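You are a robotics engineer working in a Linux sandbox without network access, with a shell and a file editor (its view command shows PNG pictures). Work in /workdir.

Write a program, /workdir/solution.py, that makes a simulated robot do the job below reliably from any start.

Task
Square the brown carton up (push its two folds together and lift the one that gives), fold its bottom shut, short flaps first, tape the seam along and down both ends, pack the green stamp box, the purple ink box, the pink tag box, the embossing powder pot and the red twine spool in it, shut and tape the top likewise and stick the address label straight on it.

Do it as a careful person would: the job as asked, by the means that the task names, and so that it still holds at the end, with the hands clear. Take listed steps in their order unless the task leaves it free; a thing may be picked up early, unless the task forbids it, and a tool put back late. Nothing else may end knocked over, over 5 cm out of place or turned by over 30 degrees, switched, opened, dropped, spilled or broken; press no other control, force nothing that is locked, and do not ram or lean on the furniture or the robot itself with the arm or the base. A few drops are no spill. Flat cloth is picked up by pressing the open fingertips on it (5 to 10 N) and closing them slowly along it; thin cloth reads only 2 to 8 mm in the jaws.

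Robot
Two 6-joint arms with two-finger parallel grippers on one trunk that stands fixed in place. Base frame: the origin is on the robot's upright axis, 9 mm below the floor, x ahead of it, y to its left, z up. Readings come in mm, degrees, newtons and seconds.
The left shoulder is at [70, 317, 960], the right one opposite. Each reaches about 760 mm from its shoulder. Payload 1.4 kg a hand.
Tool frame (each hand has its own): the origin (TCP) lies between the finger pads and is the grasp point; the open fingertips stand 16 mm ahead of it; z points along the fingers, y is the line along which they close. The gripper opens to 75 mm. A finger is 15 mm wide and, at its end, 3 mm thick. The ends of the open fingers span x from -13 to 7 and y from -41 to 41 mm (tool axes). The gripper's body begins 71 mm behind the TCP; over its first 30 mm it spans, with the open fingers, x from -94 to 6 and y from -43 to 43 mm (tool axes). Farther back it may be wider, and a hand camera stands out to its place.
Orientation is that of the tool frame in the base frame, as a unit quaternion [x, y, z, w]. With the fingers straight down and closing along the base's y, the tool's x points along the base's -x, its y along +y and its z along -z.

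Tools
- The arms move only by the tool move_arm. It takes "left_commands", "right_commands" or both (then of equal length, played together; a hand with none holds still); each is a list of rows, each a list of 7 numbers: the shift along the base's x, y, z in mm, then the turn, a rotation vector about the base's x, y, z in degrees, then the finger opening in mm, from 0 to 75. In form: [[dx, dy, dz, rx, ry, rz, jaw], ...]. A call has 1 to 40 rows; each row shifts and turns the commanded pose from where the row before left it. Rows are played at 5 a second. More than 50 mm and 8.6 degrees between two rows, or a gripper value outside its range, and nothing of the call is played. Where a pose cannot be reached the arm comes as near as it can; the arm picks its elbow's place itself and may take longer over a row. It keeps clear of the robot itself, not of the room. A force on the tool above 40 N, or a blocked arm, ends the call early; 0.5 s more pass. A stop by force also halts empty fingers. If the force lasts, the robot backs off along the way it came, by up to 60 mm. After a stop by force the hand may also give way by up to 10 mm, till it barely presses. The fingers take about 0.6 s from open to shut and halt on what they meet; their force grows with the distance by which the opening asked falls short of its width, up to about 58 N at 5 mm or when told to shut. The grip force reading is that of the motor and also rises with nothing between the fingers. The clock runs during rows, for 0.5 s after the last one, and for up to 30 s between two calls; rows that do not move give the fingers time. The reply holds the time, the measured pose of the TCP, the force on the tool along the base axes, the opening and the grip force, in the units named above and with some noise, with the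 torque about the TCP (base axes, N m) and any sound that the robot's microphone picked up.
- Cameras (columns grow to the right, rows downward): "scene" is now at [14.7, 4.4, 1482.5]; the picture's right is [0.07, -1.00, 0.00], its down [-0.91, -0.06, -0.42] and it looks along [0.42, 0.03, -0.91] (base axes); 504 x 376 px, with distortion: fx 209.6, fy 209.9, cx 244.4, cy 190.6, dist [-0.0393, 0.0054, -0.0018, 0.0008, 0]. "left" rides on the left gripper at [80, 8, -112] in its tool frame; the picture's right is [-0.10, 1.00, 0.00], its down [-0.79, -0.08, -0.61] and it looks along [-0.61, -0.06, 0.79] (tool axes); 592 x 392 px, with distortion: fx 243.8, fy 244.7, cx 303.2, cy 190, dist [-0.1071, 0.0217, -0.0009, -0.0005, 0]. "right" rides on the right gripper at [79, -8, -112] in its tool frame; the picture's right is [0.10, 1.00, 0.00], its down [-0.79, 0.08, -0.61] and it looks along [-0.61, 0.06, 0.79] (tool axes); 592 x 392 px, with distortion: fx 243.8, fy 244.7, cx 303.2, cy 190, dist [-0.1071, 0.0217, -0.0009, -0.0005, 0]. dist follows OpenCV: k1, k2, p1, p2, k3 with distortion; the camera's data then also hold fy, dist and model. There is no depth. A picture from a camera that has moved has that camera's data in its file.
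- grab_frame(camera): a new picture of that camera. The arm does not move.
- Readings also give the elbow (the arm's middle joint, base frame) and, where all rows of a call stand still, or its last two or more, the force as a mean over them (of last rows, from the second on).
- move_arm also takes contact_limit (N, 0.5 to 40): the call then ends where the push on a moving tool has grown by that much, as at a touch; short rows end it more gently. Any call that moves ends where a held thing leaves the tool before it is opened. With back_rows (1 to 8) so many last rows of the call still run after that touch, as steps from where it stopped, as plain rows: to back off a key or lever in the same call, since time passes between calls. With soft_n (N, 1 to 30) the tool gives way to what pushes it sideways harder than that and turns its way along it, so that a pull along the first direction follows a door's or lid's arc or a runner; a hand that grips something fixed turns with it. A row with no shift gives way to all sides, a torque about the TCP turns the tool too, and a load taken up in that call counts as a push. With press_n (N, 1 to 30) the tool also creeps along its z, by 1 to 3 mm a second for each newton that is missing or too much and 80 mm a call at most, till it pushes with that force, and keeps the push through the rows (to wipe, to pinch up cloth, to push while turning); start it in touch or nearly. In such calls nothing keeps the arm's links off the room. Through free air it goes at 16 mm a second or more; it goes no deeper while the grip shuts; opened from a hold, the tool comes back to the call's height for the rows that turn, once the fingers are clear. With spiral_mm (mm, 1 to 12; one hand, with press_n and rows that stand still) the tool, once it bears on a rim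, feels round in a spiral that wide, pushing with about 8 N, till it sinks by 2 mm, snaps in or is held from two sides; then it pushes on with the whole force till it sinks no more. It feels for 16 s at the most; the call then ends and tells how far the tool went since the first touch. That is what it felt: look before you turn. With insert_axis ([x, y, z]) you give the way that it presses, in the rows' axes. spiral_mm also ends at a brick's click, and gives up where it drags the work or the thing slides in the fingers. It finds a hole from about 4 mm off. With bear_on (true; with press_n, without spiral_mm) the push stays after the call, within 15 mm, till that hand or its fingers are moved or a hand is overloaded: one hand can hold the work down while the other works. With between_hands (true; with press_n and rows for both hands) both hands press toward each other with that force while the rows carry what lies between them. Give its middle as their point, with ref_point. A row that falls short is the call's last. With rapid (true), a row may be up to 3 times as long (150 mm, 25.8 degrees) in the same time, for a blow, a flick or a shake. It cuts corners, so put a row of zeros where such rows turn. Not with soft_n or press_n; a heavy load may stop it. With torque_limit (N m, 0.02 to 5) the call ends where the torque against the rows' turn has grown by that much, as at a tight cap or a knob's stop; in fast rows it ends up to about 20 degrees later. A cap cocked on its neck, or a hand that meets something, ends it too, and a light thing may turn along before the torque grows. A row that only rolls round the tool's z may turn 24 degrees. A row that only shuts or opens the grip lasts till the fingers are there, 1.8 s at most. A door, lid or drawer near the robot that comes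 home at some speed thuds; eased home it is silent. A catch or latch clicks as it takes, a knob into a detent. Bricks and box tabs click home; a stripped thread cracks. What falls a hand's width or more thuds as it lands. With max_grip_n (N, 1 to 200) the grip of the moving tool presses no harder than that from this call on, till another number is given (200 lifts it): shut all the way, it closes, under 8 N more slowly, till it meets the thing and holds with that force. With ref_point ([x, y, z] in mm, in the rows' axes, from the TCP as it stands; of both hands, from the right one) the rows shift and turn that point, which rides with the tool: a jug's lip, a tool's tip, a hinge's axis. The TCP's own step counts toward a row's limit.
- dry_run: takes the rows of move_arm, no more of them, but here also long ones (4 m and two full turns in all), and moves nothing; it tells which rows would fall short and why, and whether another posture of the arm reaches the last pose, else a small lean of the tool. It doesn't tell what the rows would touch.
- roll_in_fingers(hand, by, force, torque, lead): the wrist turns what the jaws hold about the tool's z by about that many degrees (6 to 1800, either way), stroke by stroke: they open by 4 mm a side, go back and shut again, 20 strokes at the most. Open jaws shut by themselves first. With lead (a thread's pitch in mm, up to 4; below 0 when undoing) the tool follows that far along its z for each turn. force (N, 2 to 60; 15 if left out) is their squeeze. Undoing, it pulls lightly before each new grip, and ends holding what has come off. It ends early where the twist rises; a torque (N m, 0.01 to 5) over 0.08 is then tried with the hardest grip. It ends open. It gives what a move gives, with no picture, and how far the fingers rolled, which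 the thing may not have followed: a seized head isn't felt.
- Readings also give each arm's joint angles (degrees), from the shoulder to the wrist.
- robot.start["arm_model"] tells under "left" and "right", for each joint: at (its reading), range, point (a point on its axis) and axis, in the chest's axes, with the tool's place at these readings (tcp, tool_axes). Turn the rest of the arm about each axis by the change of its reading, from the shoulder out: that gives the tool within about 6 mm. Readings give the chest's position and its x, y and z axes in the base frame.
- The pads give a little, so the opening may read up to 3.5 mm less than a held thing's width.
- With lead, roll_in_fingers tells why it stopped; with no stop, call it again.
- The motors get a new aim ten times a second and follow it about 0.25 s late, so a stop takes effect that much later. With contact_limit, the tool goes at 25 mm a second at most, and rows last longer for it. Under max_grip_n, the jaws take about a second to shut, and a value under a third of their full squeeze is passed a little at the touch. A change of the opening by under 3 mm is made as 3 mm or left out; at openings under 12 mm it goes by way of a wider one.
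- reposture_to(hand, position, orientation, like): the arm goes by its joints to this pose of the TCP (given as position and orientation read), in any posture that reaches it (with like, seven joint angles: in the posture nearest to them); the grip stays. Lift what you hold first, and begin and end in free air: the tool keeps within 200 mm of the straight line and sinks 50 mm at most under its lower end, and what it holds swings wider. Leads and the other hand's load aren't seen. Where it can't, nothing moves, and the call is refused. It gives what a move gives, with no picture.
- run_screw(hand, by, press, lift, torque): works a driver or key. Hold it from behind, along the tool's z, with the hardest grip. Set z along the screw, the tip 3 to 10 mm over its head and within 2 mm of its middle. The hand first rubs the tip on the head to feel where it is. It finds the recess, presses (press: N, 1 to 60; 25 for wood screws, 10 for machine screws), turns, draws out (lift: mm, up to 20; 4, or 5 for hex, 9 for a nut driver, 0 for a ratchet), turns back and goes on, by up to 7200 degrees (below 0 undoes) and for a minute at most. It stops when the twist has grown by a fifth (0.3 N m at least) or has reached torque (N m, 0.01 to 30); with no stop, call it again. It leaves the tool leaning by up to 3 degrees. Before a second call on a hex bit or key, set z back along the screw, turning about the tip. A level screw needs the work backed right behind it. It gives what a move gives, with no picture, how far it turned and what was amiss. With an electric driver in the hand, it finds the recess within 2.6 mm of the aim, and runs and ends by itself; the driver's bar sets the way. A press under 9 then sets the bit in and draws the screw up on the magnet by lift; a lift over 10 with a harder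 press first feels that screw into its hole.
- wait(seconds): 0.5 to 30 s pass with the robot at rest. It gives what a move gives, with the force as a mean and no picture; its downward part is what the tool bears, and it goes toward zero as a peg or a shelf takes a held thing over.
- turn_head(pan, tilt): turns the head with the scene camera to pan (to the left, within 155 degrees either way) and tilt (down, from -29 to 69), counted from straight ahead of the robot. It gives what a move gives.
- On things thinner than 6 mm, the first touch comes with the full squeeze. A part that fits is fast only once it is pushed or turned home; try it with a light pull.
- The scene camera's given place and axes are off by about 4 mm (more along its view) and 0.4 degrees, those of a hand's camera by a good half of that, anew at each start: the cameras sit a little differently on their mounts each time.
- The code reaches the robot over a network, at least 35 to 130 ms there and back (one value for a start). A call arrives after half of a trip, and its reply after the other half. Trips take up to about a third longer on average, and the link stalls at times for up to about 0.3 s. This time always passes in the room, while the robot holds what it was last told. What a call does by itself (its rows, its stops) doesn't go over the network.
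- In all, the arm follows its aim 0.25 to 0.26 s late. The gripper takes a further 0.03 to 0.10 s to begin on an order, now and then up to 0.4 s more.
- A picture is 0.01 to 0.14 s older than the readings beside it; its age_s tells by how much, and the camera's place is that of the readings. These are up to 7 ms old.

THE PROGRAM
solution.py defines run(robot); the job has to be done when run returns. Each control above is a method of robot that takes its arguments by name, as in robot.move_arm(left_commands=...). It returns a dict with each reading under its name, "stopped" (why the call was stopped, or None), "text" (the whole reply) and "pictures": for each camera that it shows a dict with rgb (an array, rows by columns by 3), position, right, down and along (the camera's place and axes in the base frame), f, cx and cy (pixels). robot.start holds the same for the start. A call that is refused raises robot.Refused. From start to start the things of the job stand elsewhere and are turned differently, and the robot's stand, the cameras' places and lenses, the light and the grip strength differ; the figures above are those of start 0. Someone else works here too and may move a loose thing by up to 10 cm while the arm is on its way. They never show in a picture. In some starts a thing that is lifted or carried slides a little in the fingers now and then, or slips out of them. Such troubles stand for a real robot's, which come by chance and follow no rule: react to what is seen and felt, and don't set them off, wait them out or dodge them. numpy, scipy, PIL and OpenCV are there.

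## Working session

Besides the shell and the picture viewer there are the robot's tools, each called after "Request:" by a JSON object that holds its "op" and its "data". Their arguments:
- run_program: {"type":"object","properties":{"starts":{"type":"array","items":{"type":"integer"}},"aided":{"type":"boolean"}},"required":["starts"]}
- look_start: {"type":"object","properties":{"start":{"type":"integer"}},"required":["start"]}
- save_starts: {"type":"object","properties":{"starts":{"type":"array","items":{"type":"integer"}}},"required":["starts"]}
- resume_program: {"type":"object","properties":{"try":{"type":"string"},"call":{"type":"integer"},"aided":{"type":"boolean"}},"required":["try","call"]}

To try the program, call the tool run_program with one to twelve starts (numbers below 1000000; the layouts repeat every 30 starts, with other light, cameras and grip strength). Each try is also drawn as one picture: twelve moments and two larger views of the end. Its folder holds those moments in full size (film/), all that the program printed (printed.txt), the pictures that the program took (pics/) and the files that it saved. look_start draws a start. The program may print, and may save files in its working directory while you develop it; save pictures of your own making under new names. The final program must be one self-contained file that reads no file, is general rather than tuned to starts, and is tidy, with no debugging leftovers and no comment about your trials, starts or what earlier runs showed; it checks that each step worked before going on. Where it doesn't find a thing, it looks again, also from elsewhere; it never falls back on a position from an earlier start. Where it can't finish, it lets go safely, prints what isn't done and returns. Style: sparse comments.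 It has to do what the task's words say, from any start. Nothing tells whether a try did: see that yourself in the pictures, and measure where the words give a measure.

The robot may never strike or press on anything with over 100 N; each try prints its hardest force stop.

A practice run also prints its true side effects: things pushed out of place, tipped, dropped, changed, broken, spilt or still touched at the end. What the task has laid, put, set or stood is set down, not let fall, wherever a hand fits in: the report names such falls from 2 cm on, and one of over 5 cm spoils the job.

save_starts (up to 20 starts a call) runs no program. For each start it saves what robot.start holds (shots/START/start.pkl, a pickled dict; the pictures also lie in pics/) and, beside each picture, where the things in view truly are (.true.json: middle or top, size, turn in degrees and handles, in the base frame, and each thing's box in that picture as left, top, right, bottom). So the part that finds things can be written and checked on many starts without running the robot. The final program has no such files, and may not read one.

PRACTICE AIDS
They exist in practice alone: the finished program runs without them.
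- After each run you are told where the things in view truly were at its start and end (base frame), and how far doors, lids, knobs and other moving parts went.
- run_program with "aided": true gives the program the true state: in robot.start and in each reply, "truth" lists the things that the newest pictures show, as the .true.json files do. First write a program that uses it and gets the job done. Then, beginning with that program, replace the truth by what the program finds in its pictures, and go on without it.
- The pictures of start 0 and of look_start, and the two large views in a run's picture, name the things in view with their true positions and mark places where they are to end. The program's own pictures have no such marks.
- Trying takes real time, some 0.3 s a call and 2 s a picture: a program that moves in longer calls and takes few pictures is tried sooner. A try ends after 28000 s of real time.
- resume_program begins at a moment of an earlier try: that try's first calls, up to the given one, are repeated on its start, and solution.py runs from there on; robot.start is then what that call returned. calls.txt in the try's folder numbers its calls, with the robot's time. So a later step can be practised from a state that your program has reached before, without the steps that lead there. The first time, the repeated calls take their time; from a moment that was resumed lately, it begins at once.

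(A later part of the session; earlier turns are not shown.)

View /workdir/v/m.png

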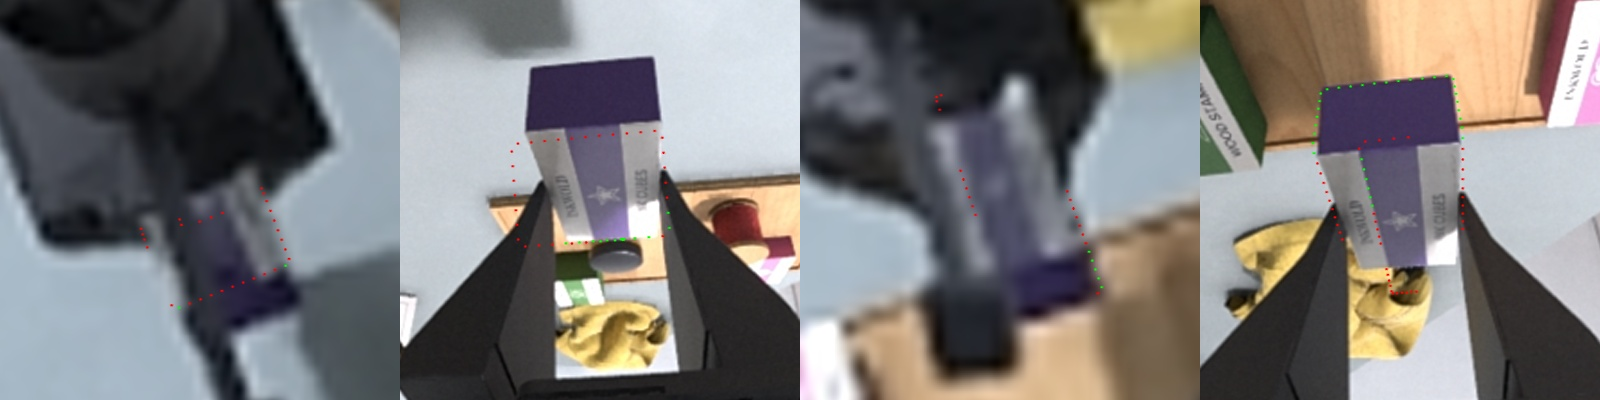

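```bash
cd /workdir && wc -l src/*.py && cat dev.sh && cat src/h_square.py
```

```text
   125 src/a_base.py
   124 src/b_kin.py
   246 src/c_bot.py
   181 src/d_calib.py
   250 src/e_fit.py
   147 src/f_things.py
   193 src/g_bench.py
   483 src/h_square.py
   293 src/i_tape.py
   174 src/j_pack.py
    83 src/k_label.py
    44 src/z_job.py
  2343 total
#!/bin/bash
# dev.sh UNTIL [run step] : builds a development solution.py; with run+step it embeds that state and prints the call to resume from
cd /workdir; R='""'
if [ -n "$2" ]; then R=$(python3 -c "
import base64,zlib;print(repr(base64.b64encode(zlib.compress(open('runs/$2/state$3.pkl','rb').read())).decode()))")
OMP_NUM_THREADS=1 python3 -c "
exec(open('dev/lib.py').read()); print('resume at call',load('runs/$2/state$3.pkl')[1])"; fi
echo "RESUME=$R" > /tmp/res.py; ./build.py /tmp/res.py "UNTIL=$1" dev/hooks.py $EXTRA
# ---------------------------------------------------------------- handling the carton

FOLD = 180
FLAT_AREA = np.vstack([grid((-126, 126), range(-180, 181, 30), [0], [0]),
                       grid(range(-100, 101, 25), (-180, 180), [0], [0]), grid([0], (-54, 54), [0], [126])])
AT_FOLDS = grid([12], (-FOLD - 12, FOLD + 12), [0], [12])
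LEAN = 20
BENDING_FORCES = (6, 11.5, 11, 9, 7.3, 6, 4, 1.7, -0.8), (0, -0.5, -1.5, -2.3, -2.7, -4, -6, -10.5, -5.3)
FOLDING_BACK = (132, 7.5), (115, 3.8), (100, 2.5), (85, 1.2), (70, 0)
WRIST_PLAY = grid(range(-30, 21, 2), range(-20, 46, 5))


def lack(room, wanted):
    return np.maximum(wanted - room, 0) ** 2


def slanted(az, pitch):
    """Fingers pointing along az and down by pitch, the camera under them."""
    return rot(Z, az) @ rot(Y, pitch - 90) @ DOWN


def level(arm, az, dip):
    """Fingers pointing along az and down by dip, one above the other, the camera on the arm's inner side."""
    return rot(Z, az) @ axes(rot(Y, dip) @ X, -arm.side * Y)


def folder(arm, angle, off=0, force=0):
    """The fingertips on the outside of a short flap, about the carton's rim."""
    s, c = sincos(angle)
    normal, r = unit((0, arm.side * c, max(s, 0))), 58 if angle > 0 else FLAP
    p = vec(-6, arm.side * (104 - r * s), r * c + 55 - r) + (4 + off) * normal
    return tip_at(p, rot(X, -15 * arm.side) @ slanted(0, 74)), -force * normal


class Handling(Bench):
    cramped = False

    def table_room(self, balls):
        """Millimetres between these balls and the other things, as seen from above."""
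        posts = [Solid(s.pose, 0 * Z, 2 * s.half + 999 * Z, form=s.form)
                 for s in self.obstacles(self.carton) if s not in self.fixed]
        return clearance(balls, posts + self.fixed)

    @cached_property
    def station(self):
        """The work place: near both arms, with room to turn the carton; its x halves the angle between the arms."""
        spots = grid(range(380, 600, 5), range(-200, 360, 5), [self.table], [134])
        cost = lack(self.table_room(spots[:, None]), 25)
        cost += lack(self.depth(spots), 125) + lack(spots[:, 0], 440)
        x, y, _, _ = spots[(cost + norm(spots[:, :2] - (455, 15)) ** 2 / 100).argmin()]
        return frame(x, y, self.table, np.mean([arm.bearing((x, y)) for arm in self.arms]))

    def best_place(self, poses, yaw, price=lambda F: 0):
        """The frame near the station in which the arms best reach these poses, given about the carton's rim."""
        steps = grid(range(-60, 100, 12), range(-96, 100, 12), [0], range(-20, 21, 4))
        F = frame(*(steps + (*self.station[:2, 3], self.carton.rim, yaw)).T)
        cost = price(F) + norm(steps / (20, 20, 1, 5)) ** 2 + lack(self.depth(F[:, :3, 3]), 115) + lack(F[:, 0, 3], 435)
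        cost += lack(self.table_room(carried(F, grid([0], [0], [-100], [134]))), 15)
        for arm, T in poses:
            q, margin = arm.kin.solve(F @ T)
            room = arm.room(q, self.obstacles(self.carton), jaw=0)
            cost += lack(margin, 12) + lack(room, 20) / 4 + 3 * lack(room, 6)
        log("  place", cost.min(), steps[cost.argmin()])
        return F[cost.argmin()]

    def across(self):
        """The carton's frame with y along its length and x away from the robot."""
        F = frame(*self.carton.values[:2], self.table, self.carton.values[3] + 90)
        return F if F[:3, 0] @ self.station[:3, 0] > 0 else turned(F, 180)

    def leaning(self, arm, y, z, lean=LEAN):
        """A fingertip at a fold, pointing down and inward; a cramped right hand tilts away from the tape gun."""
        back = np.interp(z, (30, 110), (8, 0)) * (self.cramped and arm is self.right)
        return tip_at((0, y, z), rot(Y, -back) @ rot(X, -arm.side * lean) @ DOWN, TIP + (3 - 5 * arm.side) * Y)

    def slide_at(self, F):
        """How far the left fold is to travel while the carton opens."""
        return np.clip(75 - dot(self.station[:3, 3] - F[..., :3, 3], F[..., :3, 1]), 0, 130)

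    def lay_out(self):
        """Drags the flat carton to where both hands have room at its folds."""
        def frames(places):
            return frame(places[..., 0], places[..., 1], self.table, places[..., 2])

        def room(places):
            F = frames(places)
            return np.minimum(self.table_room(carried(F, FLAT_AREA)), self.depth(F[..., :3, 3]) - 55)

        solids, (x, y, _) = self.obstacles(self.carton), self.station[:3, 3]
        for tolerance in range(10, 130, 15):
            here = vec(*self.carton.values[:2], wrap(self.carton.values[3] + 90))
            places = np.vstack([here, grid(x + np.arange(-90, 70, 15), y + np.arange(-140, 210, 7), range(-28, 37, 4))])
            F, wanted = frames(places), vec([4], [12])
            tube = F[:, :3, 3] + (75 - self.slide_at(F))[:, None] * F[:, :3, 1]
            cost = (norm(tube - self.station[:3, 3]) / 20) ** 2 + ((places[:, 2] - heading(self.station)) / 7) ** 2
            fingers = carried(F, AT_FOLDS)
            for gap in room(places), self.table_room(fingers), self.depth(fingers).min(-1) - 52:
                cost = cost + lack(gap, wanted)
            for arm in self.arms:
                q, margin = arm.kin.solve(F @ self.leaning(arm, arm.side * (FOLD + 9), 5))
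                cost += 2 * lack(arm.room(q, solids, jaw=8 - 8 * arm.side), wanted) + lack(2 * margin, wanted + 4)
                cost += lack((tube + 110 * arm.side * F[:, :3, 1])[:, 0] - 365, wanted)
            best = cost[1].argmin()
            if cost[0, 0] < cost[0, best] + tolerance:
                return
            path = detour(here, places[best], lambda places: [room(places)], vec(30, 30, 8), 16)[0]
            self.drag(frames(path[:1 + math.ceil(20 / (1 + abs(path[-1, 2] - here[2]) // 55))]))
        raise Failed("the flat carton does not slide into place")

    def drag(self, path):
        def press(arm, F, up=0):
            p = apply(F, arm.side * spot + (11 + up) * Z)
            return tip_at(p, slanted(arm.bearing(p), 78))

        def stroke(arm):
            poses = [press(arm, F) for F in path]
            pulls = [2.5 * unit(apply(B, TIP) - apply(A, TIP) + 1e-3) for A, B in zip(poses, poses[1:])]
            return [(T, pull - 6 * Z) for T, pull in zip(poses[:1] + poses + poses[-1:], [0] + pulls + [pulls[-1], 0])]

        flat = self.carton
        spot = rot(Z, heading(self.station) - heading(path[len(path) // 2])) @ (92 * Y)
        self.approach(flat, lambda: {arm: press(arm, turned(flat.frame, 90), 60) for arm in self.arms})
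        if norm(flat.values[:2] - path[0][:2, 3]) < 12:
            self.both(lambda arm: [press(arm, path[0])], speed=15)
            self.both(stroke, speed=10)
            self.both(lambda arm: [press(arm, path[-1]), press(arm, path[-1], 90)], speed=20)
            flat.values[:4] = *path[-1][:3, 3], heading(path[-1]) - 90
            self.find(flat)

    @property
    def straddle(self):
        """How much farther in the right hand stands when the fold is raised enough to go between its fingers."""
        return 0 if self.carton.skew > 80 else 19

    def fold_at(self, arm):
        """Where this arm's fingertip meets its fold, along the carton and above the table."""
        s, c = sincos(self.carton.skew)
        return (105 + 77 * s, 2.5) if arm is self.left else (self.straddle - 105 - 77 * s, 1.2 + 150 * c)

    def span(self):
        return norm(self.left.tip - self.right.tip)

    def crack(self, jaw, squeeze):
        """Pushes the folds together with the right one held up; False if a fingertip misses its fold."""
        def at(arm, out, up, push=0, down=0):
            y, z = self.fold_at(arm)
            F = self.across()
            force = -push * arm.side * F[:3, 1] - down * Z
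            return F @ self.leaning(arm, y + arm.side * out, z + up + error.get(arm, 0)), force

        def touch_down(gaps):
            while all(gaps.values()):
                self.both(lambda arm: [at(arm, gaps[arm][0], 10)] * 2, speed=15)
                self.settle(left, right, times=1)
                self.both(lambda arm: [at(arm, gaps[arm][0], 0, 0, weight[arm])] * 2, speed=5)
                high = {arm: arm.tip[2] - apply(arm.goal, TIP)[2] for arm in self.arms if weight[arm]}
                log("  down", *high.values())
                if max(high.values()) <= 2.7:
                    break
                gaps = {arm: rest[1:] if high.get(arm, 0) > 2.7 else rest for arm, rest in gaps.items()}
                self.cramped |= len(gaps[right]) < 3
            return high

        (left, right), error, flat = self.arms, {}, self.carton is self.flat
        self.approach(self.carton, lambda: {arm: at(arm, 12, 55)[0] for arm in self.arms}, jaw=20)
        left.jaw, right.jaw, weight = 4, 30 if self.straddle else jaw, {left: 2.5, right: 2.5 * flat}
        error = touch_down({arm: [8, 13, 5] for arm in self.arms})
        if max(error.values()) > 4.5:
            return False
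        pushes = (1, 3) if self.straddle else (1, 3, 5, 7)
        self.both(lambda arm: [at(arm, 0, 0, push, weight[arm]) for push in pushes], speed=4)
        least = norm(np.subtract(*map(self.fold_at, self.arms))) - 3
        log("  touch", *error.values(), self.span() - least - 3, left.width, right.width)
        if self.span() > least and not self.straddle:
            pushes, lift = (7, squeeze, squeeze, squeeze, squeeze, 11), max(23 - self.fold_at(right)[1], 4)
            self.move({left: [at(left, 0, 0, push, 2.5 - push / 16) for push in pushes],
                       right: [at(right, 0, lift, push, push / 13 - 0.6) for push in pushes]}, 5)
            log("  squeezed", right.tip[2] - self.table, self.span() - least - 3, left.width, right.width)
        return self.straddle or self.span() > least

    def bend(self):
        """Lifts the right fold on past square, so that the creases set. Returns where the left fold ends."""
        def shift(angle):
            return slide * np.clip((angle - 36) / 54, 0, 1)

        def hands(angle):
            (s, c), fold, base = sincos(angle), y - shift(angle), 212 - self.straddle
            push = vec(0, *(np.interp(angle, (2, 8, 20, 36, 50, 75, 90, 100, 140), force) for force in BENDING_FORCES))
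            brace = vec(0, -push[1] - min(shift(angle) / 2, 2.5), -2.5)
            lean = np.interp(angle, (20, 50, 90, 140), (LEAN, 35, 35, 25))
            return {left: (F @ self.leaning(left, fold, 2, np.interp(angle, (25, 88), (LEAN, 33))), F[:3, :3] @ brace),
                    right: (F @ self.leaning(right, fold - base - 150 * c, 3 + 150 * s, lean), F[:3, :3] @ push)}

        def play(first, last, *arms, pace=3):
            angles = np.linspace(first, last, 2 + round(abs(last - first) / pace))
            done = self.move({arm: [hands(angle)[arm] for angle in angles] for arm in arms})
            log("  bend", last, apply(inv(F), left.tip), apply(inv(F), right.tip), span - self.span())
            return done

        def opening():
            return math.degrees(math.asin(np.clip((right.tip[2] - self.table) / 150, 0.15, 0.98)))

        (left, right), F, span = self.arms, self.across(), self.span()
        start, slide, gives = opening(), self.slide_at(F), True
        y = apply(inv(F), left.tip)[1] - 2 + shift(start)
        if start < 20:
            gives, start = play(start, 36, left, right) and 8 < span - self.span() < 50, 36
        for pace in 3, 1.5, 1:
            done = play(start, 90 if gives else 2, left, right, pace=pace)
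            if done or left.tip[2] > self.table + 12:
                break
            start = opening()
            y = apply(inv(F), left.tip)[1] - 2 + shift(start)
        risen = done and right.tip[2] > self.table + 140
        y, slide = apply(inv(F), left.tip)[1] - 2, 0
        if risen:
            self.go(left, *[F @ self.leaning(left, y + out, up, 33)
                            for out, up in ((6, 5), (15, 40), (85, 150), (130, 220))], speed=25)
            for first, last in (92, 103), (106, 118), (121, 149):
                if right.tip[2] > self.table + 150 * sincos(first)[0] - 14:
                    play(first, last, right)
            self.go(right, right.pose, shifted(right.pose, 50 * Z), speed=4)
            self.go(right, shifted(right.goal, 70 * (Z - F[:3, 1])), speed=15)
        else:
            self.back_off(F)
        return y

    def back_off(self, F):
        self.both(lambda arm: [(arm.pose, arm.force / 2), arm.pose, shifted(arm.pose, 8 * arm.side * F[:3, 1] + 2 * Z)],
                  speed=5)
        self.both(lambda arm: [shifted(arm.goal, 6 * arm.side * F[:3, 1] + 60 * Z),
                               F @ self.leaning(arm, 260 * arm.side, 200)], speed=20)

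    def recognise(self, *guesses):
        """Takes the carton to be as in the first guess that fits the pictures well, or else as in the best."""
        views = self.look()
        best = next((guess for guess in guesses if guess.fit(views, 60, 25) and guess.score > 0.6), None)
        self.things[0] = best or self.search(*guesses)
        if self.carton.skew > 86:
            self.flat.values, self.things[0] = self.carton.values[:4], self.flat

    def square(self):
        for jaw, squeeze in (16, 19), (13, 20), (16, 22), (19, 22), (16, 25), (13, 25), (16, 28):
            if self.carton.skew > 68:
                self.lay_out()
            if self.crack(jaw, squeeze):
                y = self.bend()
            else:
                y = apply(inv(self.across()), self.left.tip)[1]
                self.back_off(self.across())
            F = self.across()
            middles = {skew: y - 3 - HALF_LENGTH - HALF_WIDTH * sincos(skew)[0] for skew in (3, 25, 50, 68, 80)}
            guesses = [Carton((*apply(F, middle * Y), heading(F) - 90, skew)) for skew, middle in middles.items()]
            self.things[0] = guesses[0]
            self.recognise(*guesses, self.flat)
            if self.carton.skew < 8:
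                return
        raise Failed("the carton does not open")

    def wrist(self, arm, F, half, up=0):
        """The best pose, and its cost, for fingertips on an upright wall half a span to the arm's side of a frame.

        They grip only while the fingers are nearly level; the hand rolls as the frame tilts."""
        inward = -arm.side * F[:3, 1]
        p = F[:3, 3] - half * inward + up * Z
        square_on = -arm.side * wrap(azimuth(inward) - arm.bearing(p))
        natural = np.interp(square_on, (-10, 55, 125), (12, 38, 74)), azimuth((F[2, 2], -F[2, 0]))
        swing, twist = (WRIST_PLAY + natural).T
        T = frame(*p, arm.bearing(p) - arm.side * swing) @ pose(R=level(arm, 0, 13))
        T = T @ frame(0, 0, 0, -arm.side * twist) @ pose(-TIP)
        q, margin = arm.kin.solve(T)
        room = arm.room(q, self.obstacles(self.carton), jaw=0)
        lacks = lack(margin, 10) + lack(room, 12) + lack(60 - abs(square_on - swing), 0)
        best = (lacks + norm(WRIST_PLAY / (5, 8)) ** 2).argmin()
        return T[best], lacks[best]

    def clamp(self, half, path_of, force=5):
        """Presses a fingertip on each of two opposite walls and carries the point between them through some frames."""
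        def at(arm, F, push=0, out=0, up=0):
            return self.wrist(arm, F, half + BOARD + out, up)[0], -push * arm.side * F[:3, 1]

        def hover():
            F = path_of()[0]
            return {arm: at(arm, F, 0, 32, 25)[0] for arm in self.arms}

        self.approach(self.carton, hover, "scene")
        first, *_, last = path = path_of()
        self.both(lambda arm: [at(arm, first, 0, 14)], speed=18)
        self.both(lambda arm: [at(arm, first, push) for push in (0, 1.5, 3, force)], speed=5)
        self.both(lambda arm: [at(arm, F, force) for F in path], speed=11, turn=3.2)
        log("  clamp", *[apply(inv(last), arm.tip) for arm in self.arms])
        self.both(lambda arm: [at(arm, last, push) for push in (force, 3, 1.5, 0)]
                  + [at(arm, last, 0, 20), at(arm, last, 0, 32, 25)], speed=12)

    def roll(self, grip, edge, beyond, lying, bottom_shut):
        """Tips the carton over its far edge, so that its middle ends that far beyond the edge; True if it went over."""
        def path():
            for ahead in range(0, 120, 15):
                self.planned = self.station @ pose(ahead * X)
                A, B = self.across() @ pose(edge * X), self.planned @ pose(-beyond * X)
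                frames = [blend(A, B, min(a / drawn_back, 1), 0 * X) @ swung(a) for a in range(0, 91, 5)]
                on_table = self.depth(apply(B, grid([0], (-HALF_LENGTH, HALF_LENGTH), [0]))).min() > 22
                if on_table and all(self.wrist(arm, F, HALF_LENGTH + BOARD)[1] < 50
                                    for F in frames[4::2] for arm in self.arms):
                    break
            return frames

        def swung(angle):
            pull, lift, twist = (np.interp(angle, (0, top - 35, top + 5, 90), course)
                                 for course in ((0, 0, 0, 14), (0, 4, 12, 7), (0, 0, 60, 20)))
            return pose(rot(Y, angle) @ lever + (pull, 0, lift), rot(Y, twist))

        lever = vec(grip[0] - edge, 0, grip[1])
        top = azimuth((lever[2], -lever[0]))
        drawn_back = top + 8 if lying else top - 12
        self.clamp(HALF_LENGTH, path, 6.5 if bottom_shut else 5)
        rolled = [Carton((*self.planned[:3, 3], heading(self.station) + 90, skew), lying, bottom_shut)
                  for skew in ([0] if bottom_shut else [0, -15, -28])]
        self.carton.values[:3] = apply(self.planned, (grip[1] - beyond - grip[0]) * X)
        self.recognise(*rolled, self.carton)
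        return self.carton in rolled

    def stand_up(self):
        if self.carton.lying and self.carton.skew > 9:
            self.square()
        if self.carton.lying and not self.roll((-35, 83), 125, 78, lying=False, bottom_shut=False):
            raise Failed("the carton does not tip onto its flaps")
        if self.carton.skew < -11:
            self.square_again()

    def square_again(self):
        """Squeezes the standing carton along its longer diagonal, past square, so that the creases set anew."""
        def at(arm, skew, push=0, out=0, up=0):
            F = self.rim_frame() @ pose(-30 * Z)
            wall = F @ pose(arm.side * HALF_LENGTH * Y, rot(Z, skew)) @ pose(-50 * arm.side * X)
            return self.wrist(arm, wall, BOARD + out, up)[0], push * unit((F - wall)[:3, 3])

        self.face_robot()
        self.approach(self.carton, lambda: {arm: at(arm, self.carton.skew, 0, 32, 25)[0] for arm in self.arms}, "scene")
        stages = np.linspace((self.carton.skew, 0), (42, 5), 14)
        self.both(lambda arm: [at(arm, stages[0, 0], 0, 14)], speed=18)
        self.both(lambda arm: [at(arm, *stage) for stage in stages], speed=6)
        log("  again", self.span())
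        self.both(lambda arm: [at(arm, *stage) for stage in np.linspace(stages[-1], (-10, 0), 10)], speed=10)
        self.both(lambda arm: [at(arm, -10, 0, 32, 25)], speed=12)
        self.recognise(Carton((*self.carton.values[:4], -4), lying=False), self.carton)
        if self.carton.skew < -13:
            raise Failed("the carton does not stay square")
        self.face_robot()

    def faces(self, seam, place, slack):
        return norm(self.carton.values[:2] - place[:2]) < slack[0] and abs(seam - self.carton.values[3]) < slack[1]

    def face(self, seam, place=None, slack=(10, 3.5)):
        """Turns and slides the standing carton till its seam has this heading and its middle this place."""
        def path():
            now = carton.values[3]
            left = seam - now
            start = wrap(now - heading(self.station) + np.clip(left, -90, 90) / 2, 90) - np.clip(left, -90, 90) / 2
            start = start if abs(start) <= 57 else wrap(start, 90)
            self.planned = np.clip(start + left, -52, 52) - start
            A = frame(*carton.values[:2], carton.rim - 24, heading(self.station) + start)
            B = frame(*place[:2], carton.rim - 24, heading(A) + self.planned)
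            return [A] + [shifted(blend(A, B, s), 3 * Z) for s in np.linspace(0, 1, 9)] + [B]

        carton, place = self.carton, self.station[:3, 3] if place is None else place
        for _ in range(7):
            if self.faces(seam, place, slack):
                return
            on_ends = abs(wrap(heading(path()[0]) - carton.values[3], 180)) > 45
            self.clamp(HALF_LENGTH if on_ends else HALF_WIDTH, path)
            carton.values[:4] = *place[:2], self.table, carton.values[3] + self.planned
            self.find(carton, "scene")
        raise Failed("the carton does not turn into place")

    def rim_frame(self):
        F = self.across()
        F[2, 3] = self.carton.rim
        return F

    def flap_toward(self, way):
        return round((heading(self.across()) + azimuth(way) - self.carton.values[3]) / 90) % 4

    def spread_long_flaps(self):
        """Bends them outward a little; one that leans inward bars the short flaps' way."""
        def at(arm, out, up=0, force=0):
            F = self.rim_frame()
            T = tip_at((-arm.side * out, 0, 54 + up), slanted(7 - 75 * arm.side, 50))
            return F @ T, -force * arm.side * F[:3, 0]

        self.approach(self.carton, lambda: {arm: at(arm, 54, 50)[0] for arm in self.arms}, "scene")
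        self.both(lambda arm: [at(arm, 54), at(arm, 66), at(arm, 84, 0, 5.5), at(arm, 84, 0, 5.5)], speed=12)
        log("  spread", *[apply(inv(self.rim_frame()), arm.tip) for arm in self.arms])
        self.both(lambda arm: [at(arm, 66), at(arm, 66, 70)], speed=12)
        self.carton.flaps[1::2] = -3
        self.park()
        self.find(self.carton, loose=range(4))
        self.face_robot()

    def fold_short_flaps(self):
        def at(*stage):
            F, (T, force) = self.rim_frame(), folder(*stage)
            return F @ T, F[:3, :3] @ force

        def now(arm):
            return self.carton.flaps[self.flap_toward(arm.side * Y)]

        def stroke(arm, first, last):
            return [at(arm, a, 0, np.interp(a, (now(arm), now(arm) + 45, 132), (0, 4, 7.5)))
                    for a in np.maximum(np.linspace(first, last, 10), now(arm))]

        barred = self.carton.flaps[1::2].max() > 2.5
        for _ in range(4):
            if barred:
                self.spread_long_flaps()
            self.approach(self.carton, lambda: {arm: at(arm, now(arm), 35)[0] for arm in self.arms}, "scene")
            self.both(lambda arm: [at(arm, now(arm), 8)] + stroke(arm, now(arm), 42), speed=14)
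            log("  short", *[apply(inv(self.rim_frame()), arm.tip) for arm in self.arms], self.span())
            barred = self.span() > 185
            if not barred:
                self.both(lambda arm: stroke(arm, 51, 132) + [at(arm, a, 0, f) for a, f in FOLDING_BACK], speed=14)
            self.both(lambda arm: [arm.pose, shifted(arm.pose, 80 * Z + 60 * arm.side * self.station[:3, 1])], speed=25)
            self.carton.flaps[::2] = 0 if barred else 67
            self.find(self.carton, loose=range(4))
            if self.carton.flaps[::2].min() > 57:
                return
        raise Failed("the short flaps do not stay folded")

    def face_robot(self):
        yaw = self.carton.values[3]
        self.face(yaw + wrap(heading(self.station) + 90 - yaw, 180), slack=(25, 8))

    def fold_long_flap(self, far):
        """Presses the flap's corner down with the right hand's flank."""
        def at(angle, up=0, force=0):
            s, c = sincos(angle)
            r = np.interp(angle, (50, 90), (76, 70))
            p = (76 - r * s, -105, r * c + 9 + up) if far else (r * s - 88, -105, r * c + 11 + up)
            return F @ tip_at(p, level(right, 70, 12), right.point), -force * Z

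        right, F = self.right, self.rim_frame()
        i = self.flap_toward(X if far else -X)
        now, right.point = self.carton.flaps[i], TIP - (22 if far else 30) * Z
        self.reach({right: at(now, 30)[0]}, 0)
        self.go(right, at(now, 8), at(now), at(now, 0, 10),
                *[at(a, 0, np.interp(a, (0, 12, 25, 42, 70), (11, 15, 15, 11.5, 6.5)))
                  for a in np.linspace(now, 90, 18)], speed=10)
        down = right.tip[2] < self.carton.rim + 35
        log("  long", apply(inv(F), right.tip))
        self.go(right, *[at(a, 4) for a in np.linspace(90, 30, 8)], at(20, 35), speed=15)
        right.point, self.carton.flaps[i] = TIP, 42 if down else now

    def fold_flaps(self):
        def holder(z):
            F, (s, _) = self.rim_frame(), sincos(carton.flaps)
            gap = FLAP / 2 * (s[2] - s[0]) * carton.frame[:3, 0]
            return shifted(F @ tip_at((-28, 0, z), slanted(0, 72)), gap)

        def hover():
            return {left: holder(110), right: self.rim_frame() @ tip_at((60, -170, 125), level(right, 70, 12))}

        (left, right), carton = self.arms, self.carton
        self.fold_short_flaps()
        for _ in range(4):
            self.face_robot()
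            far = self.flap_toward(X)
            if carton.flaps[far] < 32:
                self.approach(carton, hover)
                self.go(left, holder(45), speed=20, jaw=75)
                self.settle(left)
                self.go(left, (holder(-8), -3 * Z), speed=10)
                log("  holder", apply(inv(self.rim_frame()), left.tip))
                self.fold_long_flap(True)
                self.go(left, holder(110), shifted(holder(130), 150 * self.station[:3, 1]), speed=18)
                self.find(carton, loose=range(4))
            if carton.flaps[far] >= 32:
                self.fold_long_flap(False)
                self.find(carton, loose=range(4))
            if carton.flaps[1::2].min() >= 32:
                return
        raise Failed("the long flaps do not stay folded")
```

```bash
cd /workdir && cat src/j_pack.py && cat src/g_bench.py
```

```text
# ---------------------------------------------------------------- packing

FLOOR = 7


def grasps_of(thing):
    """Poses of the tool in the thing's frame, each with the width gripped and a price for being awkward."""
    length, width, height = np.ptp(thing.corners, axis=0)
    ways = [(0, width, 0)] + [(90, length, 40)] * bool(width + 5 < length < 68)
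    return [(tip_at(max(height - 20, 5) * Z, rot(Z, turn) @ rot(Y, tilt) @ DOWN), span, price + ((tilt - 8) / 8) ** 2)
            for turn, span, price in ways for tilt in range(-45, 26, 5)]


def likenesses(thing):
    return thing.frame @ frame(0, 0, 0, np.arange(0, 360, thing.period or 15))


def splayer(arm, angle, up=0):
    s, c = sincos(angle)
    return tip_at((-20, arm.side * (100 + 55 * s), 55 * c + up), slanted(0, 80 - 5 * arm.side))


def slots(across, places, leans):
    """Where a thing may be let go in the carton, tilted with the hand so that the wrist clears the far flap."""
    return [pose((across, side * along, 0), rot(Y, -lean) @ rot(Z, turn))
            for along in places for side in (1, -1) for lean in leans for turn in (90, -90)]


class Packing(Taping):
    def splay(self, arm, other):
        """Bends a short flap outward, to make room for the hand, while the other hand holds the carton back."""
        carton, i = self.carton, self.flap_toward(arm.side * Y)
        self.approach(carton, lambda: {hand: self.rim_frame() @ splayer(hand, -15, 55) for hand in self.arms}, "scene")
        F, angles = self.rim_frame(), range(-15, 91, 7)
        pushes = [np.clip(0.5 + a / 4, 0, 6.5) * arm.side * rot(X, -arm.side * a) @ Y for a in angles]
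        stay = F @ splayer(other, 0, -55)
        self.move({arm: [F @ splayer(arm, -15)], other: [F @ splayer(other, -15), stay]}, 15)
        self.move({arm: [(F @ splayer(arm, a), F[:3, :3] @ push) for a, push in zip(angles, pushes)],
                   other: [(stay, -push[1] * F[:3, 1]) for push in pushes]}, 15)
        self.move({arm: [F @ splayer(arm, a) for a in range(80, 0, -14)] + [F @ splayer(arm, 10, 70)],
                   other: [stay] * 3 + [F @ splayer(other, -10, up) for up in range(-30, 70, 30)]}, 15)
        carton.flaps[i] = -45
        self.park(self.right)
        self.find(carton, "scene", self.right, loose=(0, 2))
        if carton.flaps[i] > -32:
            raise Failed("a short flap does not stay open")

    def prices(self, thing, poses, picking):
        """For each grasp and each of these poses, how awkward it is to pick the thing up or to set it down there."""
        left, rows = self.left, []
        solids = self.obstacles(thing, self.tray, self.carton) + self.carton.solids[:4] + self.carton.solids[5::2]
        crowding = lack(clearance(carried(poses, as_balls(thing.corners)), solids), 7)
        for grasp, width, awkward in grasps_of(thing):
            q, margin = left.kin.solve(poses @ grasp)
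            room = left.room(q, solids, jaw=min(width + 22 * picking, 75))
            rows.append(lack(room, 7) + 3 * lack(margin, 7) + (0 if picking else awkward + crowding))
        return np.array(rows)

    def plan_transfer(self, thing, targets, onward=0):
        """The cheapest way to take the thing to one of these poses: price, pick, grasp, width and target."""
        alike = likenesses(thing)
        picks, places = self.prices(thing, alike, True), self.prices(thing, targets, False) + onward
        totals = picks.min(1) + places.min(1)
        i = totals.argmin()
        return totals[i], alike[picks[i].argmin()], *grasps_of(thing)[i][:2], targets[places[i].argmin()]

    def pick(self, thing, targets, onward=0):
        left = self.left

        def hover():
            self.plan = _, pick, grasp, width, _ = self.plan_transfer(thing, targets, onward)
            left.jaw, self.turn = min(width + 22, 75), heading(pick) - heading(thing.frame)
            return {left: shifted(pick @ grasp, 75 * Z + 25 * (pick @ grasp)[:3, 0])}

        self.approach(thing, hover, left, jaw=None)
        *_, grasp, width, target = self.plan
        log("  plan", thing.name, _[0], to_rotvec(grasp[:3, :3] @ DOWN.T), apply(inv(self.across()), target[:3, 3]))
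        T = turned(thing.frame, self.turn) @ grasp
        self.go(left, shifted(T, 38 * Z), speed=18)
        self.settle(left)
        if not (self.go(left, T, speed=8) and -5 < self.grip(left, 0, max_grip_n=10) - width < 3):
            self.grip(left, min(width + 22, 75))
            self.go(left, shifted(T, 85 * Z), speed=12)
            raise Failed(f"the {thing.name} cannot be gripped")
        log("  gripped", left.width, apply(inv(T), left.pose[:3, 3]))
        left.hold(thing, grasp @ pose(apply(inv(T), left.pose[:3, 3]) * (1, 0, 1)))
        self.origin = T @ inv(grasp)
        self.go(left, shifted(T, 90 * Z), speed=16)
        return target

    def set_down(self, target):
        left, thing, width = self.left, self.left.thing, self.left.width
        T = target @ left.grasp
        above = shifted(T, 50 * Z + 35 * target[:3, 2] * (1, 1, 0))
        start = left.goal
        self.go(left, above, speed=16)
        self.settle(left, times=1)
        self.go(left, shifted(T, 8 * Z), (T, -1.2 * Z), speed=7)
        log("  set", left.pose[:3, 3] - T[:3, 3], left.width)
        if left.pose[2, 3] > T[2, 3] + 12:
            self.go(left, above, start, speed=12)
            self.gauge(left, "scene", left)
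            raise Failed(f"the {thing.name} cannot be set down")
        left.release()
        self.grip(left, min(width + 12, 75))
        self.go(left, T, above, start, speed=14)
        thing.values = vec(*target[:2, 3], apply(target, thing.corners)[:, 2].min(), heading(target))

    def put(self, target):
        self.reach({self.left: shifted(target @ self.left.grasp, 90 * Z)})
        self.set_down(target)

    def spare_spots(self, thing):
        """Poses on the tray and to its right where a thing may be set down for a better hold of it."""
        steps = grid(range(-255, 256, 30), range(-285, 286, 30), [0], range(0, 360, 30))
        on_tray = (abs(carried(frame(*steps.T), as_balls(thing.corners))[..., :2]) < (81, 134)).all((1, 2))
        spots = self.tray.frame @ frame(*(steps + np.outer(on_tray, (0, 0, 6, 0))).T)
        p = spots[:, :3, 3]
        beside = (abs(steps[:, :2]) > (140, 194)).any(1) & (self.depth(p) > 50)
        beside &= (p - self.tray.values[:3]) @ self.edge[:3, 1] < 60
        near = (abs(norm((p - self.left.kin.base)[:, :2]) - 370) < 125) & (norm(p - self.carton.values[:3]) > 170)
        return np.concatenate([spots[near & (on_tray | beside)], [thing.frame]])

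    def stow(self, waiting):
        """Packs the first of the waiting goods that isn't hemmed in by another."""
        def hover():
            T = slot @ left.grasp
            return {left: self.across() @ shifted(T, vec(-0.4 * T[0, 3], 0, 205))}

        left = self.left
        if left.thing:
            self.put(self.origin)
        for thing in waiting:
            if thing.lost:
                self.search(thing)
        thing = min(waiting, key=lambda thing: self.prices(thing, likenesses(thing), True).min() > 150)
        targets = self.across() @ [shifted(T, (FLOOR - apply(T, thing.corners)[:, 2].min()) * Z)
                                   for T in waiting[thing]]
        direct = self.plan_transfer(thing, targets)[0]
        if direct > 80 and (abs(apply(inv(self.across()), thing.values[:3])) < (HALF_WIDTH, HALF_LENGTH, 40)).all():
            del waiting[thing]
            return
        if direct > 25:
            spots, places = self.spare_spots(thing), self.prices(thing, targets, False).min(1, keepdims=True)
            onward = np.min([self.prices(thing, turned(spots, yaw), True) + places for yaw in (0, 180)], (0, 1))
            if self.plan_transfer(thing, spots, onward)[0] < direct - 15:
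                self.put(self.pick(thing, spots, onward))
        slot = inv(self.across()) @ self.pick(thing, targets)
        self.approach(self.carton, hover, "scene", self.right)
        self.set_down(self.across() @ slot)
        thing.fit(self.look(left), 20, 20)
        del waiting[thing]

    def pack(self):
        def crowding(F):
            tips = carried(F, grid((-76, 0, 76), [160], [50], [0]))
            return lack(np.min([norm(tips[..., :2] - thing.values[:2]).min(-1) for thing in self.goods], 0), 125) / 8

        left, right = self.arms
        poses = [(arm, splayer(arm, angle, up)) for arm in self.arms for angle, up in ((-15, 55), (90, 0))]
        poses += [(left, slot @ tip_at(20 * Z, rot(Y, 10) @ DOWN)) for slot in slots(0, [64], [10])[::3]]
        place = self.best_place(poses, left.bearing(self.station[:3, 3]), crowding)
        yaw = self.carton.values[3]
        self.face(yaw + wrap(heading(place) + 90 - yaw, 180), place[:3, 3], (14, 6))
        self.insist(self.splay, left, right)
        self.insist(self.splay, right, left)
        far = slots(49, (40, 48, 56), (20, 24))
        middle, ends = slots(-3, (0, 8), (7, 10, 13)), slots(-3, (64, 72), (7, 10, 13))
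        waiting = dict(zip(self.goods, (far, far, ends, ends, middle)))
        while waiting:
            self.insist(self.stow, waiting)
        self.things = [thing for thing in self.things if thing not in self.goods]


# ---------------------------------------------------------------- the bench

PARKED = 0, -12, 75, 80, 55, 60
SURVEY = [(0, -5, 130, 45, 55, -70), (0, 35, 80, 70, 50, -100), (20, -10, 135, -5, 15, -95),
          (20, 0, 80, 60, 20, -90), (15, 35, 45, 70, -20, -65), (40, 0, 110, 35, -45, -100),
          (20, 35, 95, 15, -30, -95), (45, 15, 140, -25, -50, -55), (20, 10, 95, 50, 0, 0),
          (0, -20, 115, 65, 0, 0), (0, 25, 50, 80, 40, 20), (35, 10, 60, 75, -10, 40),
          (25, 45, 60, 65, -25, 65), (30, -5, 140, -5, -15, 90), (15, 35, 100, -10, 25, 55),
          (5, 5, 145, -30, 40, 80), (10, 30, 80, 25, 50, 100), (5, -10, 120, 35, 55, 90)]
ROBOT_BODY = [Solid(np.eye(4), (0, 0, 800), (304, 820, 150)), Solid(np.eye(4), (-20, 0, 1200), (130, 130, 800))]
FREE_DEPTH = 435


def table_edge(views, z, solids):
    """A frame on the table's front edge, with x pointing into the table; the edges of these solids don't count."""
    lines = grid(np.arange(170, 440, 4), np.arange(-25, 25.1, 0.5))
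    (s, c), along, score = sincos(lines[:, 1:]), np.arange(-280, 420, 20), 0
    bands = [np.stack([lines[:, :1] + depth * c - along * s, depth * s + along * c, 0 * along * c + z], -1)
             for depth in (-5, 5, 16)]
    for view in views:
        image = np.float32(np.where(view.clear, view.colours.light - view.colours.strength, np.nan))
        outside, inside, farther = (lookup(image, view.project(band)) for band in bands)
        bare = np.min([solid.entry(view.eye, bands[1]) for solid in solids]
                      + [ROBOT_BODY[0].entry(view.eye, bands[0] - 6 * X)], 0) > 1
        score += np.nan_to_num(bare * np.clip(inside - outside - abs(inside - farther), 0, 0.25)).mean(1)
    x, yaw = lines[score.argmax()]
    return frame(x, 0, z, yaw)


class Bench(Bot):
    """The robot with what it knows of the table and the things on it."""

    def __init__(self, robot):
        super().__init__(robot)
        self.things, self.goods, self.table = [], [], 740
        self.fixed, self.top = ROBOT_BODY, Solid(np.eye(4), (700, 0, self.table - 20), (1000, 2000, 200))

    @property
    def carton(self):
        return self.things[0]

    def look(self, *cameras):
        names = [getattr(camera, "name", camera) for camera in cameras or ("scene", *self.arms)]
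        return [View(self, name, self.call("grab_frame", camera=name)["pictures"][name]) for name in names]

    def obstacles(self, *ignored):
        ignored += self.left.thing, self.right.thing
        return self.fixed + [solid for thing in self.things if thing not in ignored for solid in thing.bulk]

    def reach(self, goals, jaw=None):
        if not self.travel(goals, self.fixed + [self.top], self.obstacles()[len(self.fixed):], jaw):
            self.move({arm: [shifted(arm.goal, 40 * Z)] for arm in goals}, 10)
            if not self.travel(goals, self.fixed + [self.top], self.obstacles()[len(self.fixed):], jaw, 0.4):
                raise Failed("the arm was stopped on its way")

    def reach_both(self, goal_of, jaw=0):
        self.reach({arm: goal_of(arm) for arm in self.arms}, jaw)

    def park(self, *arms):
        self.reach({arm: arm.kin.fk(arm.mirrored(PARKED)) for arm in arms or self.arms})

    def overlook(self, place):
        """A picture of a place from the nearer free hand, high above it."""
        arm = min((arm for arm in self.arms if not arm.thing), key=lambda arm: norm(arm.kin.base - place))
        out = rot(Z, arm.bearing(place)) @ X
        tip = vec(*(arm.kin.base + np.clip((place - arm.kin.base) @ out - 130, 230, 420) * out)[:2], self.table + 280)
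        self.reach({arm: tip_at(tip, axes(place - 60 * out - tip, -out))}, 0)
        views = self.look(arm)
        self.park(arm)
        return views

    def search(self, *guesses):
        """The guess that fits best with the arms out of the way; failing that, the cameras look from elsewhere."""
        self.both(lambda arm: [shifted(arm.goal, 70 * Z)], speed=20)
        self.park()
        small = guesses[0] in self.goods
        for pan in 0, 25, -25:
            views = self.overlook(guesses[0].values[:3] + 4 * pan * Y) if pan or small else []
            if not small:
                self.call("turn_head", pan=pan, tilt=55)
                views += self.look()
                self.call("turn_head", pan=0, tilt=55)
            found = [guess for guess in guesses if guess.fit_anyhow(views, (110 if small else 200) + 5 * abs(pan))]
            if found:
                return max(found, key=lambda guess: guess.score)
        raise Failed(f"the {guesses[0].name} is not to be seen")

    def find(self, thing, *cameras, **options):
        if not thing.fit(self.look(*cameras), **options):
            self.search(thing)
            thing.fit(self.look(*cameras), **options)

    def approach(self, thing, hover, *cameras, jaw=0):
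        """Brings the hands near a thing, and follows it if it turns out to lie elsewhere."""
        if thing.lost:
            self.search(thing)
        for _ in range(4):
            before = thing.frame
            self.reach(hover(), jaw)
            if not thing.fit(self.look(*cameras)):
                self.search(thing)
                self.reach(hover(), jaw)
            if norm((thing.frame - before)[:2, 3]) < 12 and norm(turn_between(before, thing.frame)) < 6:
                return
        raise Failed(f"the {thing.name} does not stay in place")

    def gauge(self, arm, *cameras, droop=2):
        """Measures how the held thing lies in the fingers; gives how well it is seen there."""
        def lie(slip):
            return T @ pose(slip[:3], from_rotvec(slip[3:])) @ inv(arm.grasp)

        def shape(slip):
            return arm.thing.parts(lie(slip))

        views, T, fits = self.look(*cameras), arm.pose, {}
        for turn in sorted(range(-49, 50, 7), key=abs):
            slip = refine(views, shape, vec(0, 0, 0, 0, turn, 0), vec(5, 1, 5, droop, 5, 2), 7)
            fits[agreement(views, shape(slip)) - 0.005 * min(abs(slip[4]), 10)] = slip
            if len(fits) > 2 and max(fits) > 0.44:
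                break
        log("  gauge", max(fits), fits[max(fits)]); snap(views, shape(fits[max(fits)]))
        if max(fits) > 0.33:
            arm.hold_as(inv(lie(fits[max(fits)])) @ T)
        return max(fits)

    def insist(self, action, *arguments):
        for last in False, False, False, True:
            try:
                return action(*arguments)
            except Failed as trouble:
                log("  TROUBLE", trouble)
                if last:
                    raise

    def depth(self, points):
        return apply(inv(self.edge), points[..., :3])[..., 0]

    def survey(self):
        self.call("turn_head", pan=0, tilt=55)
        views = []
        for posture in SURVEY:
            self.reach_both(lambda arm: arm.kin.fk(arm.mirrored(posture)))
            views += self.look(*self.arms)
        self.park()
        views += self.look()
        calibrate(self, views)
        for arm in self.arms:
            arm.goal = arm.pose
            arm.track = arm.kin.solve(arm.goal)[0]
        self.take_stock(views)

    def take_stock(self, views):
        def best_for(thing, count):
            corners = np.vstack([solid.corners for solid in thing.solids])
            worth = {v: v.sees(corners) @ ((v.eye - corners)[:, 2] / norm(v.eye - corners) ** 2) for v in views}
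            return sorted(views, key=worth.get, reverse=True)[:count]

        def discover(thing, first, reach):
            if not thing.fit(first, reach, 180) and not thing.fit(best_for(thing, 6), reach + 80, 180):
                self.search(thing)
            self.things.append(thing)
            return thing

        def measure(thing):
            thing.values = refine(best_for(thing, 8), thing.shape, thing.values, thing.spread + (0, 0, 8, 0), 5)

        scene, self.things = [view for view in views if not view.arm], []
        self.flat = flat = discover(Thing("carton", flat_shape, (460, 80, self.table, -90), 14), scene, 300)
        flat.skew = 88
        measure(flat)
        if slit_darkness(best_for(flat, 8), flat.frame, 30) > slit_darkness(best_for(flat, 8), flat.frame, -30):
            flat.values[3] += 180
        measure(flat)
        x, y, self.table = flat.values[:3]
        self.gun = discover(tape_gun((x - 80, y - 300, self.table + 29, 0)), scene, 220)
        self.feeder = discover(Thing("label feeder", feeder_shape, (x + 40, y - 460, self.table + 76, 0), 10),
                               scene, 220)
        self.tray = discover(Thing("tray", tray_shape, (x, y + 350, self.table, 0), 12), scene, 240)
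        for thing in self.gun, self.feeder:
            measure(thing)
        self.fence(table_edge(scene + best_for(flat, 3), self.table, flat.solids + self.tray.solids))
        self.goods = goods(self.tray.values + (0, 0, 6, 0))
        for thing in self.goods:
            discover(thing, scene + best_for(self.tray, 3), 150)

    def fence(self, edge):
        """Keeps the arms off the table, its far part and whatever lies beyond the label feeder."""
        self.edge, side = edge, apply(inv(edge), self.feeder.values[:3])[1] - 160
        self.top = Solid(edge, (500, 0, -100), (1000, 3000, 200))
        self.fixed = ROBOT_BODY + [Solid(edge @ pose(FREE_DEPTH * X, rot(Y, 12)), (100, 0, 150), (200, 3000, 400)),
                                   Solid(edge, (0, side - 100, 0), (3000, 200, 3000))]
```

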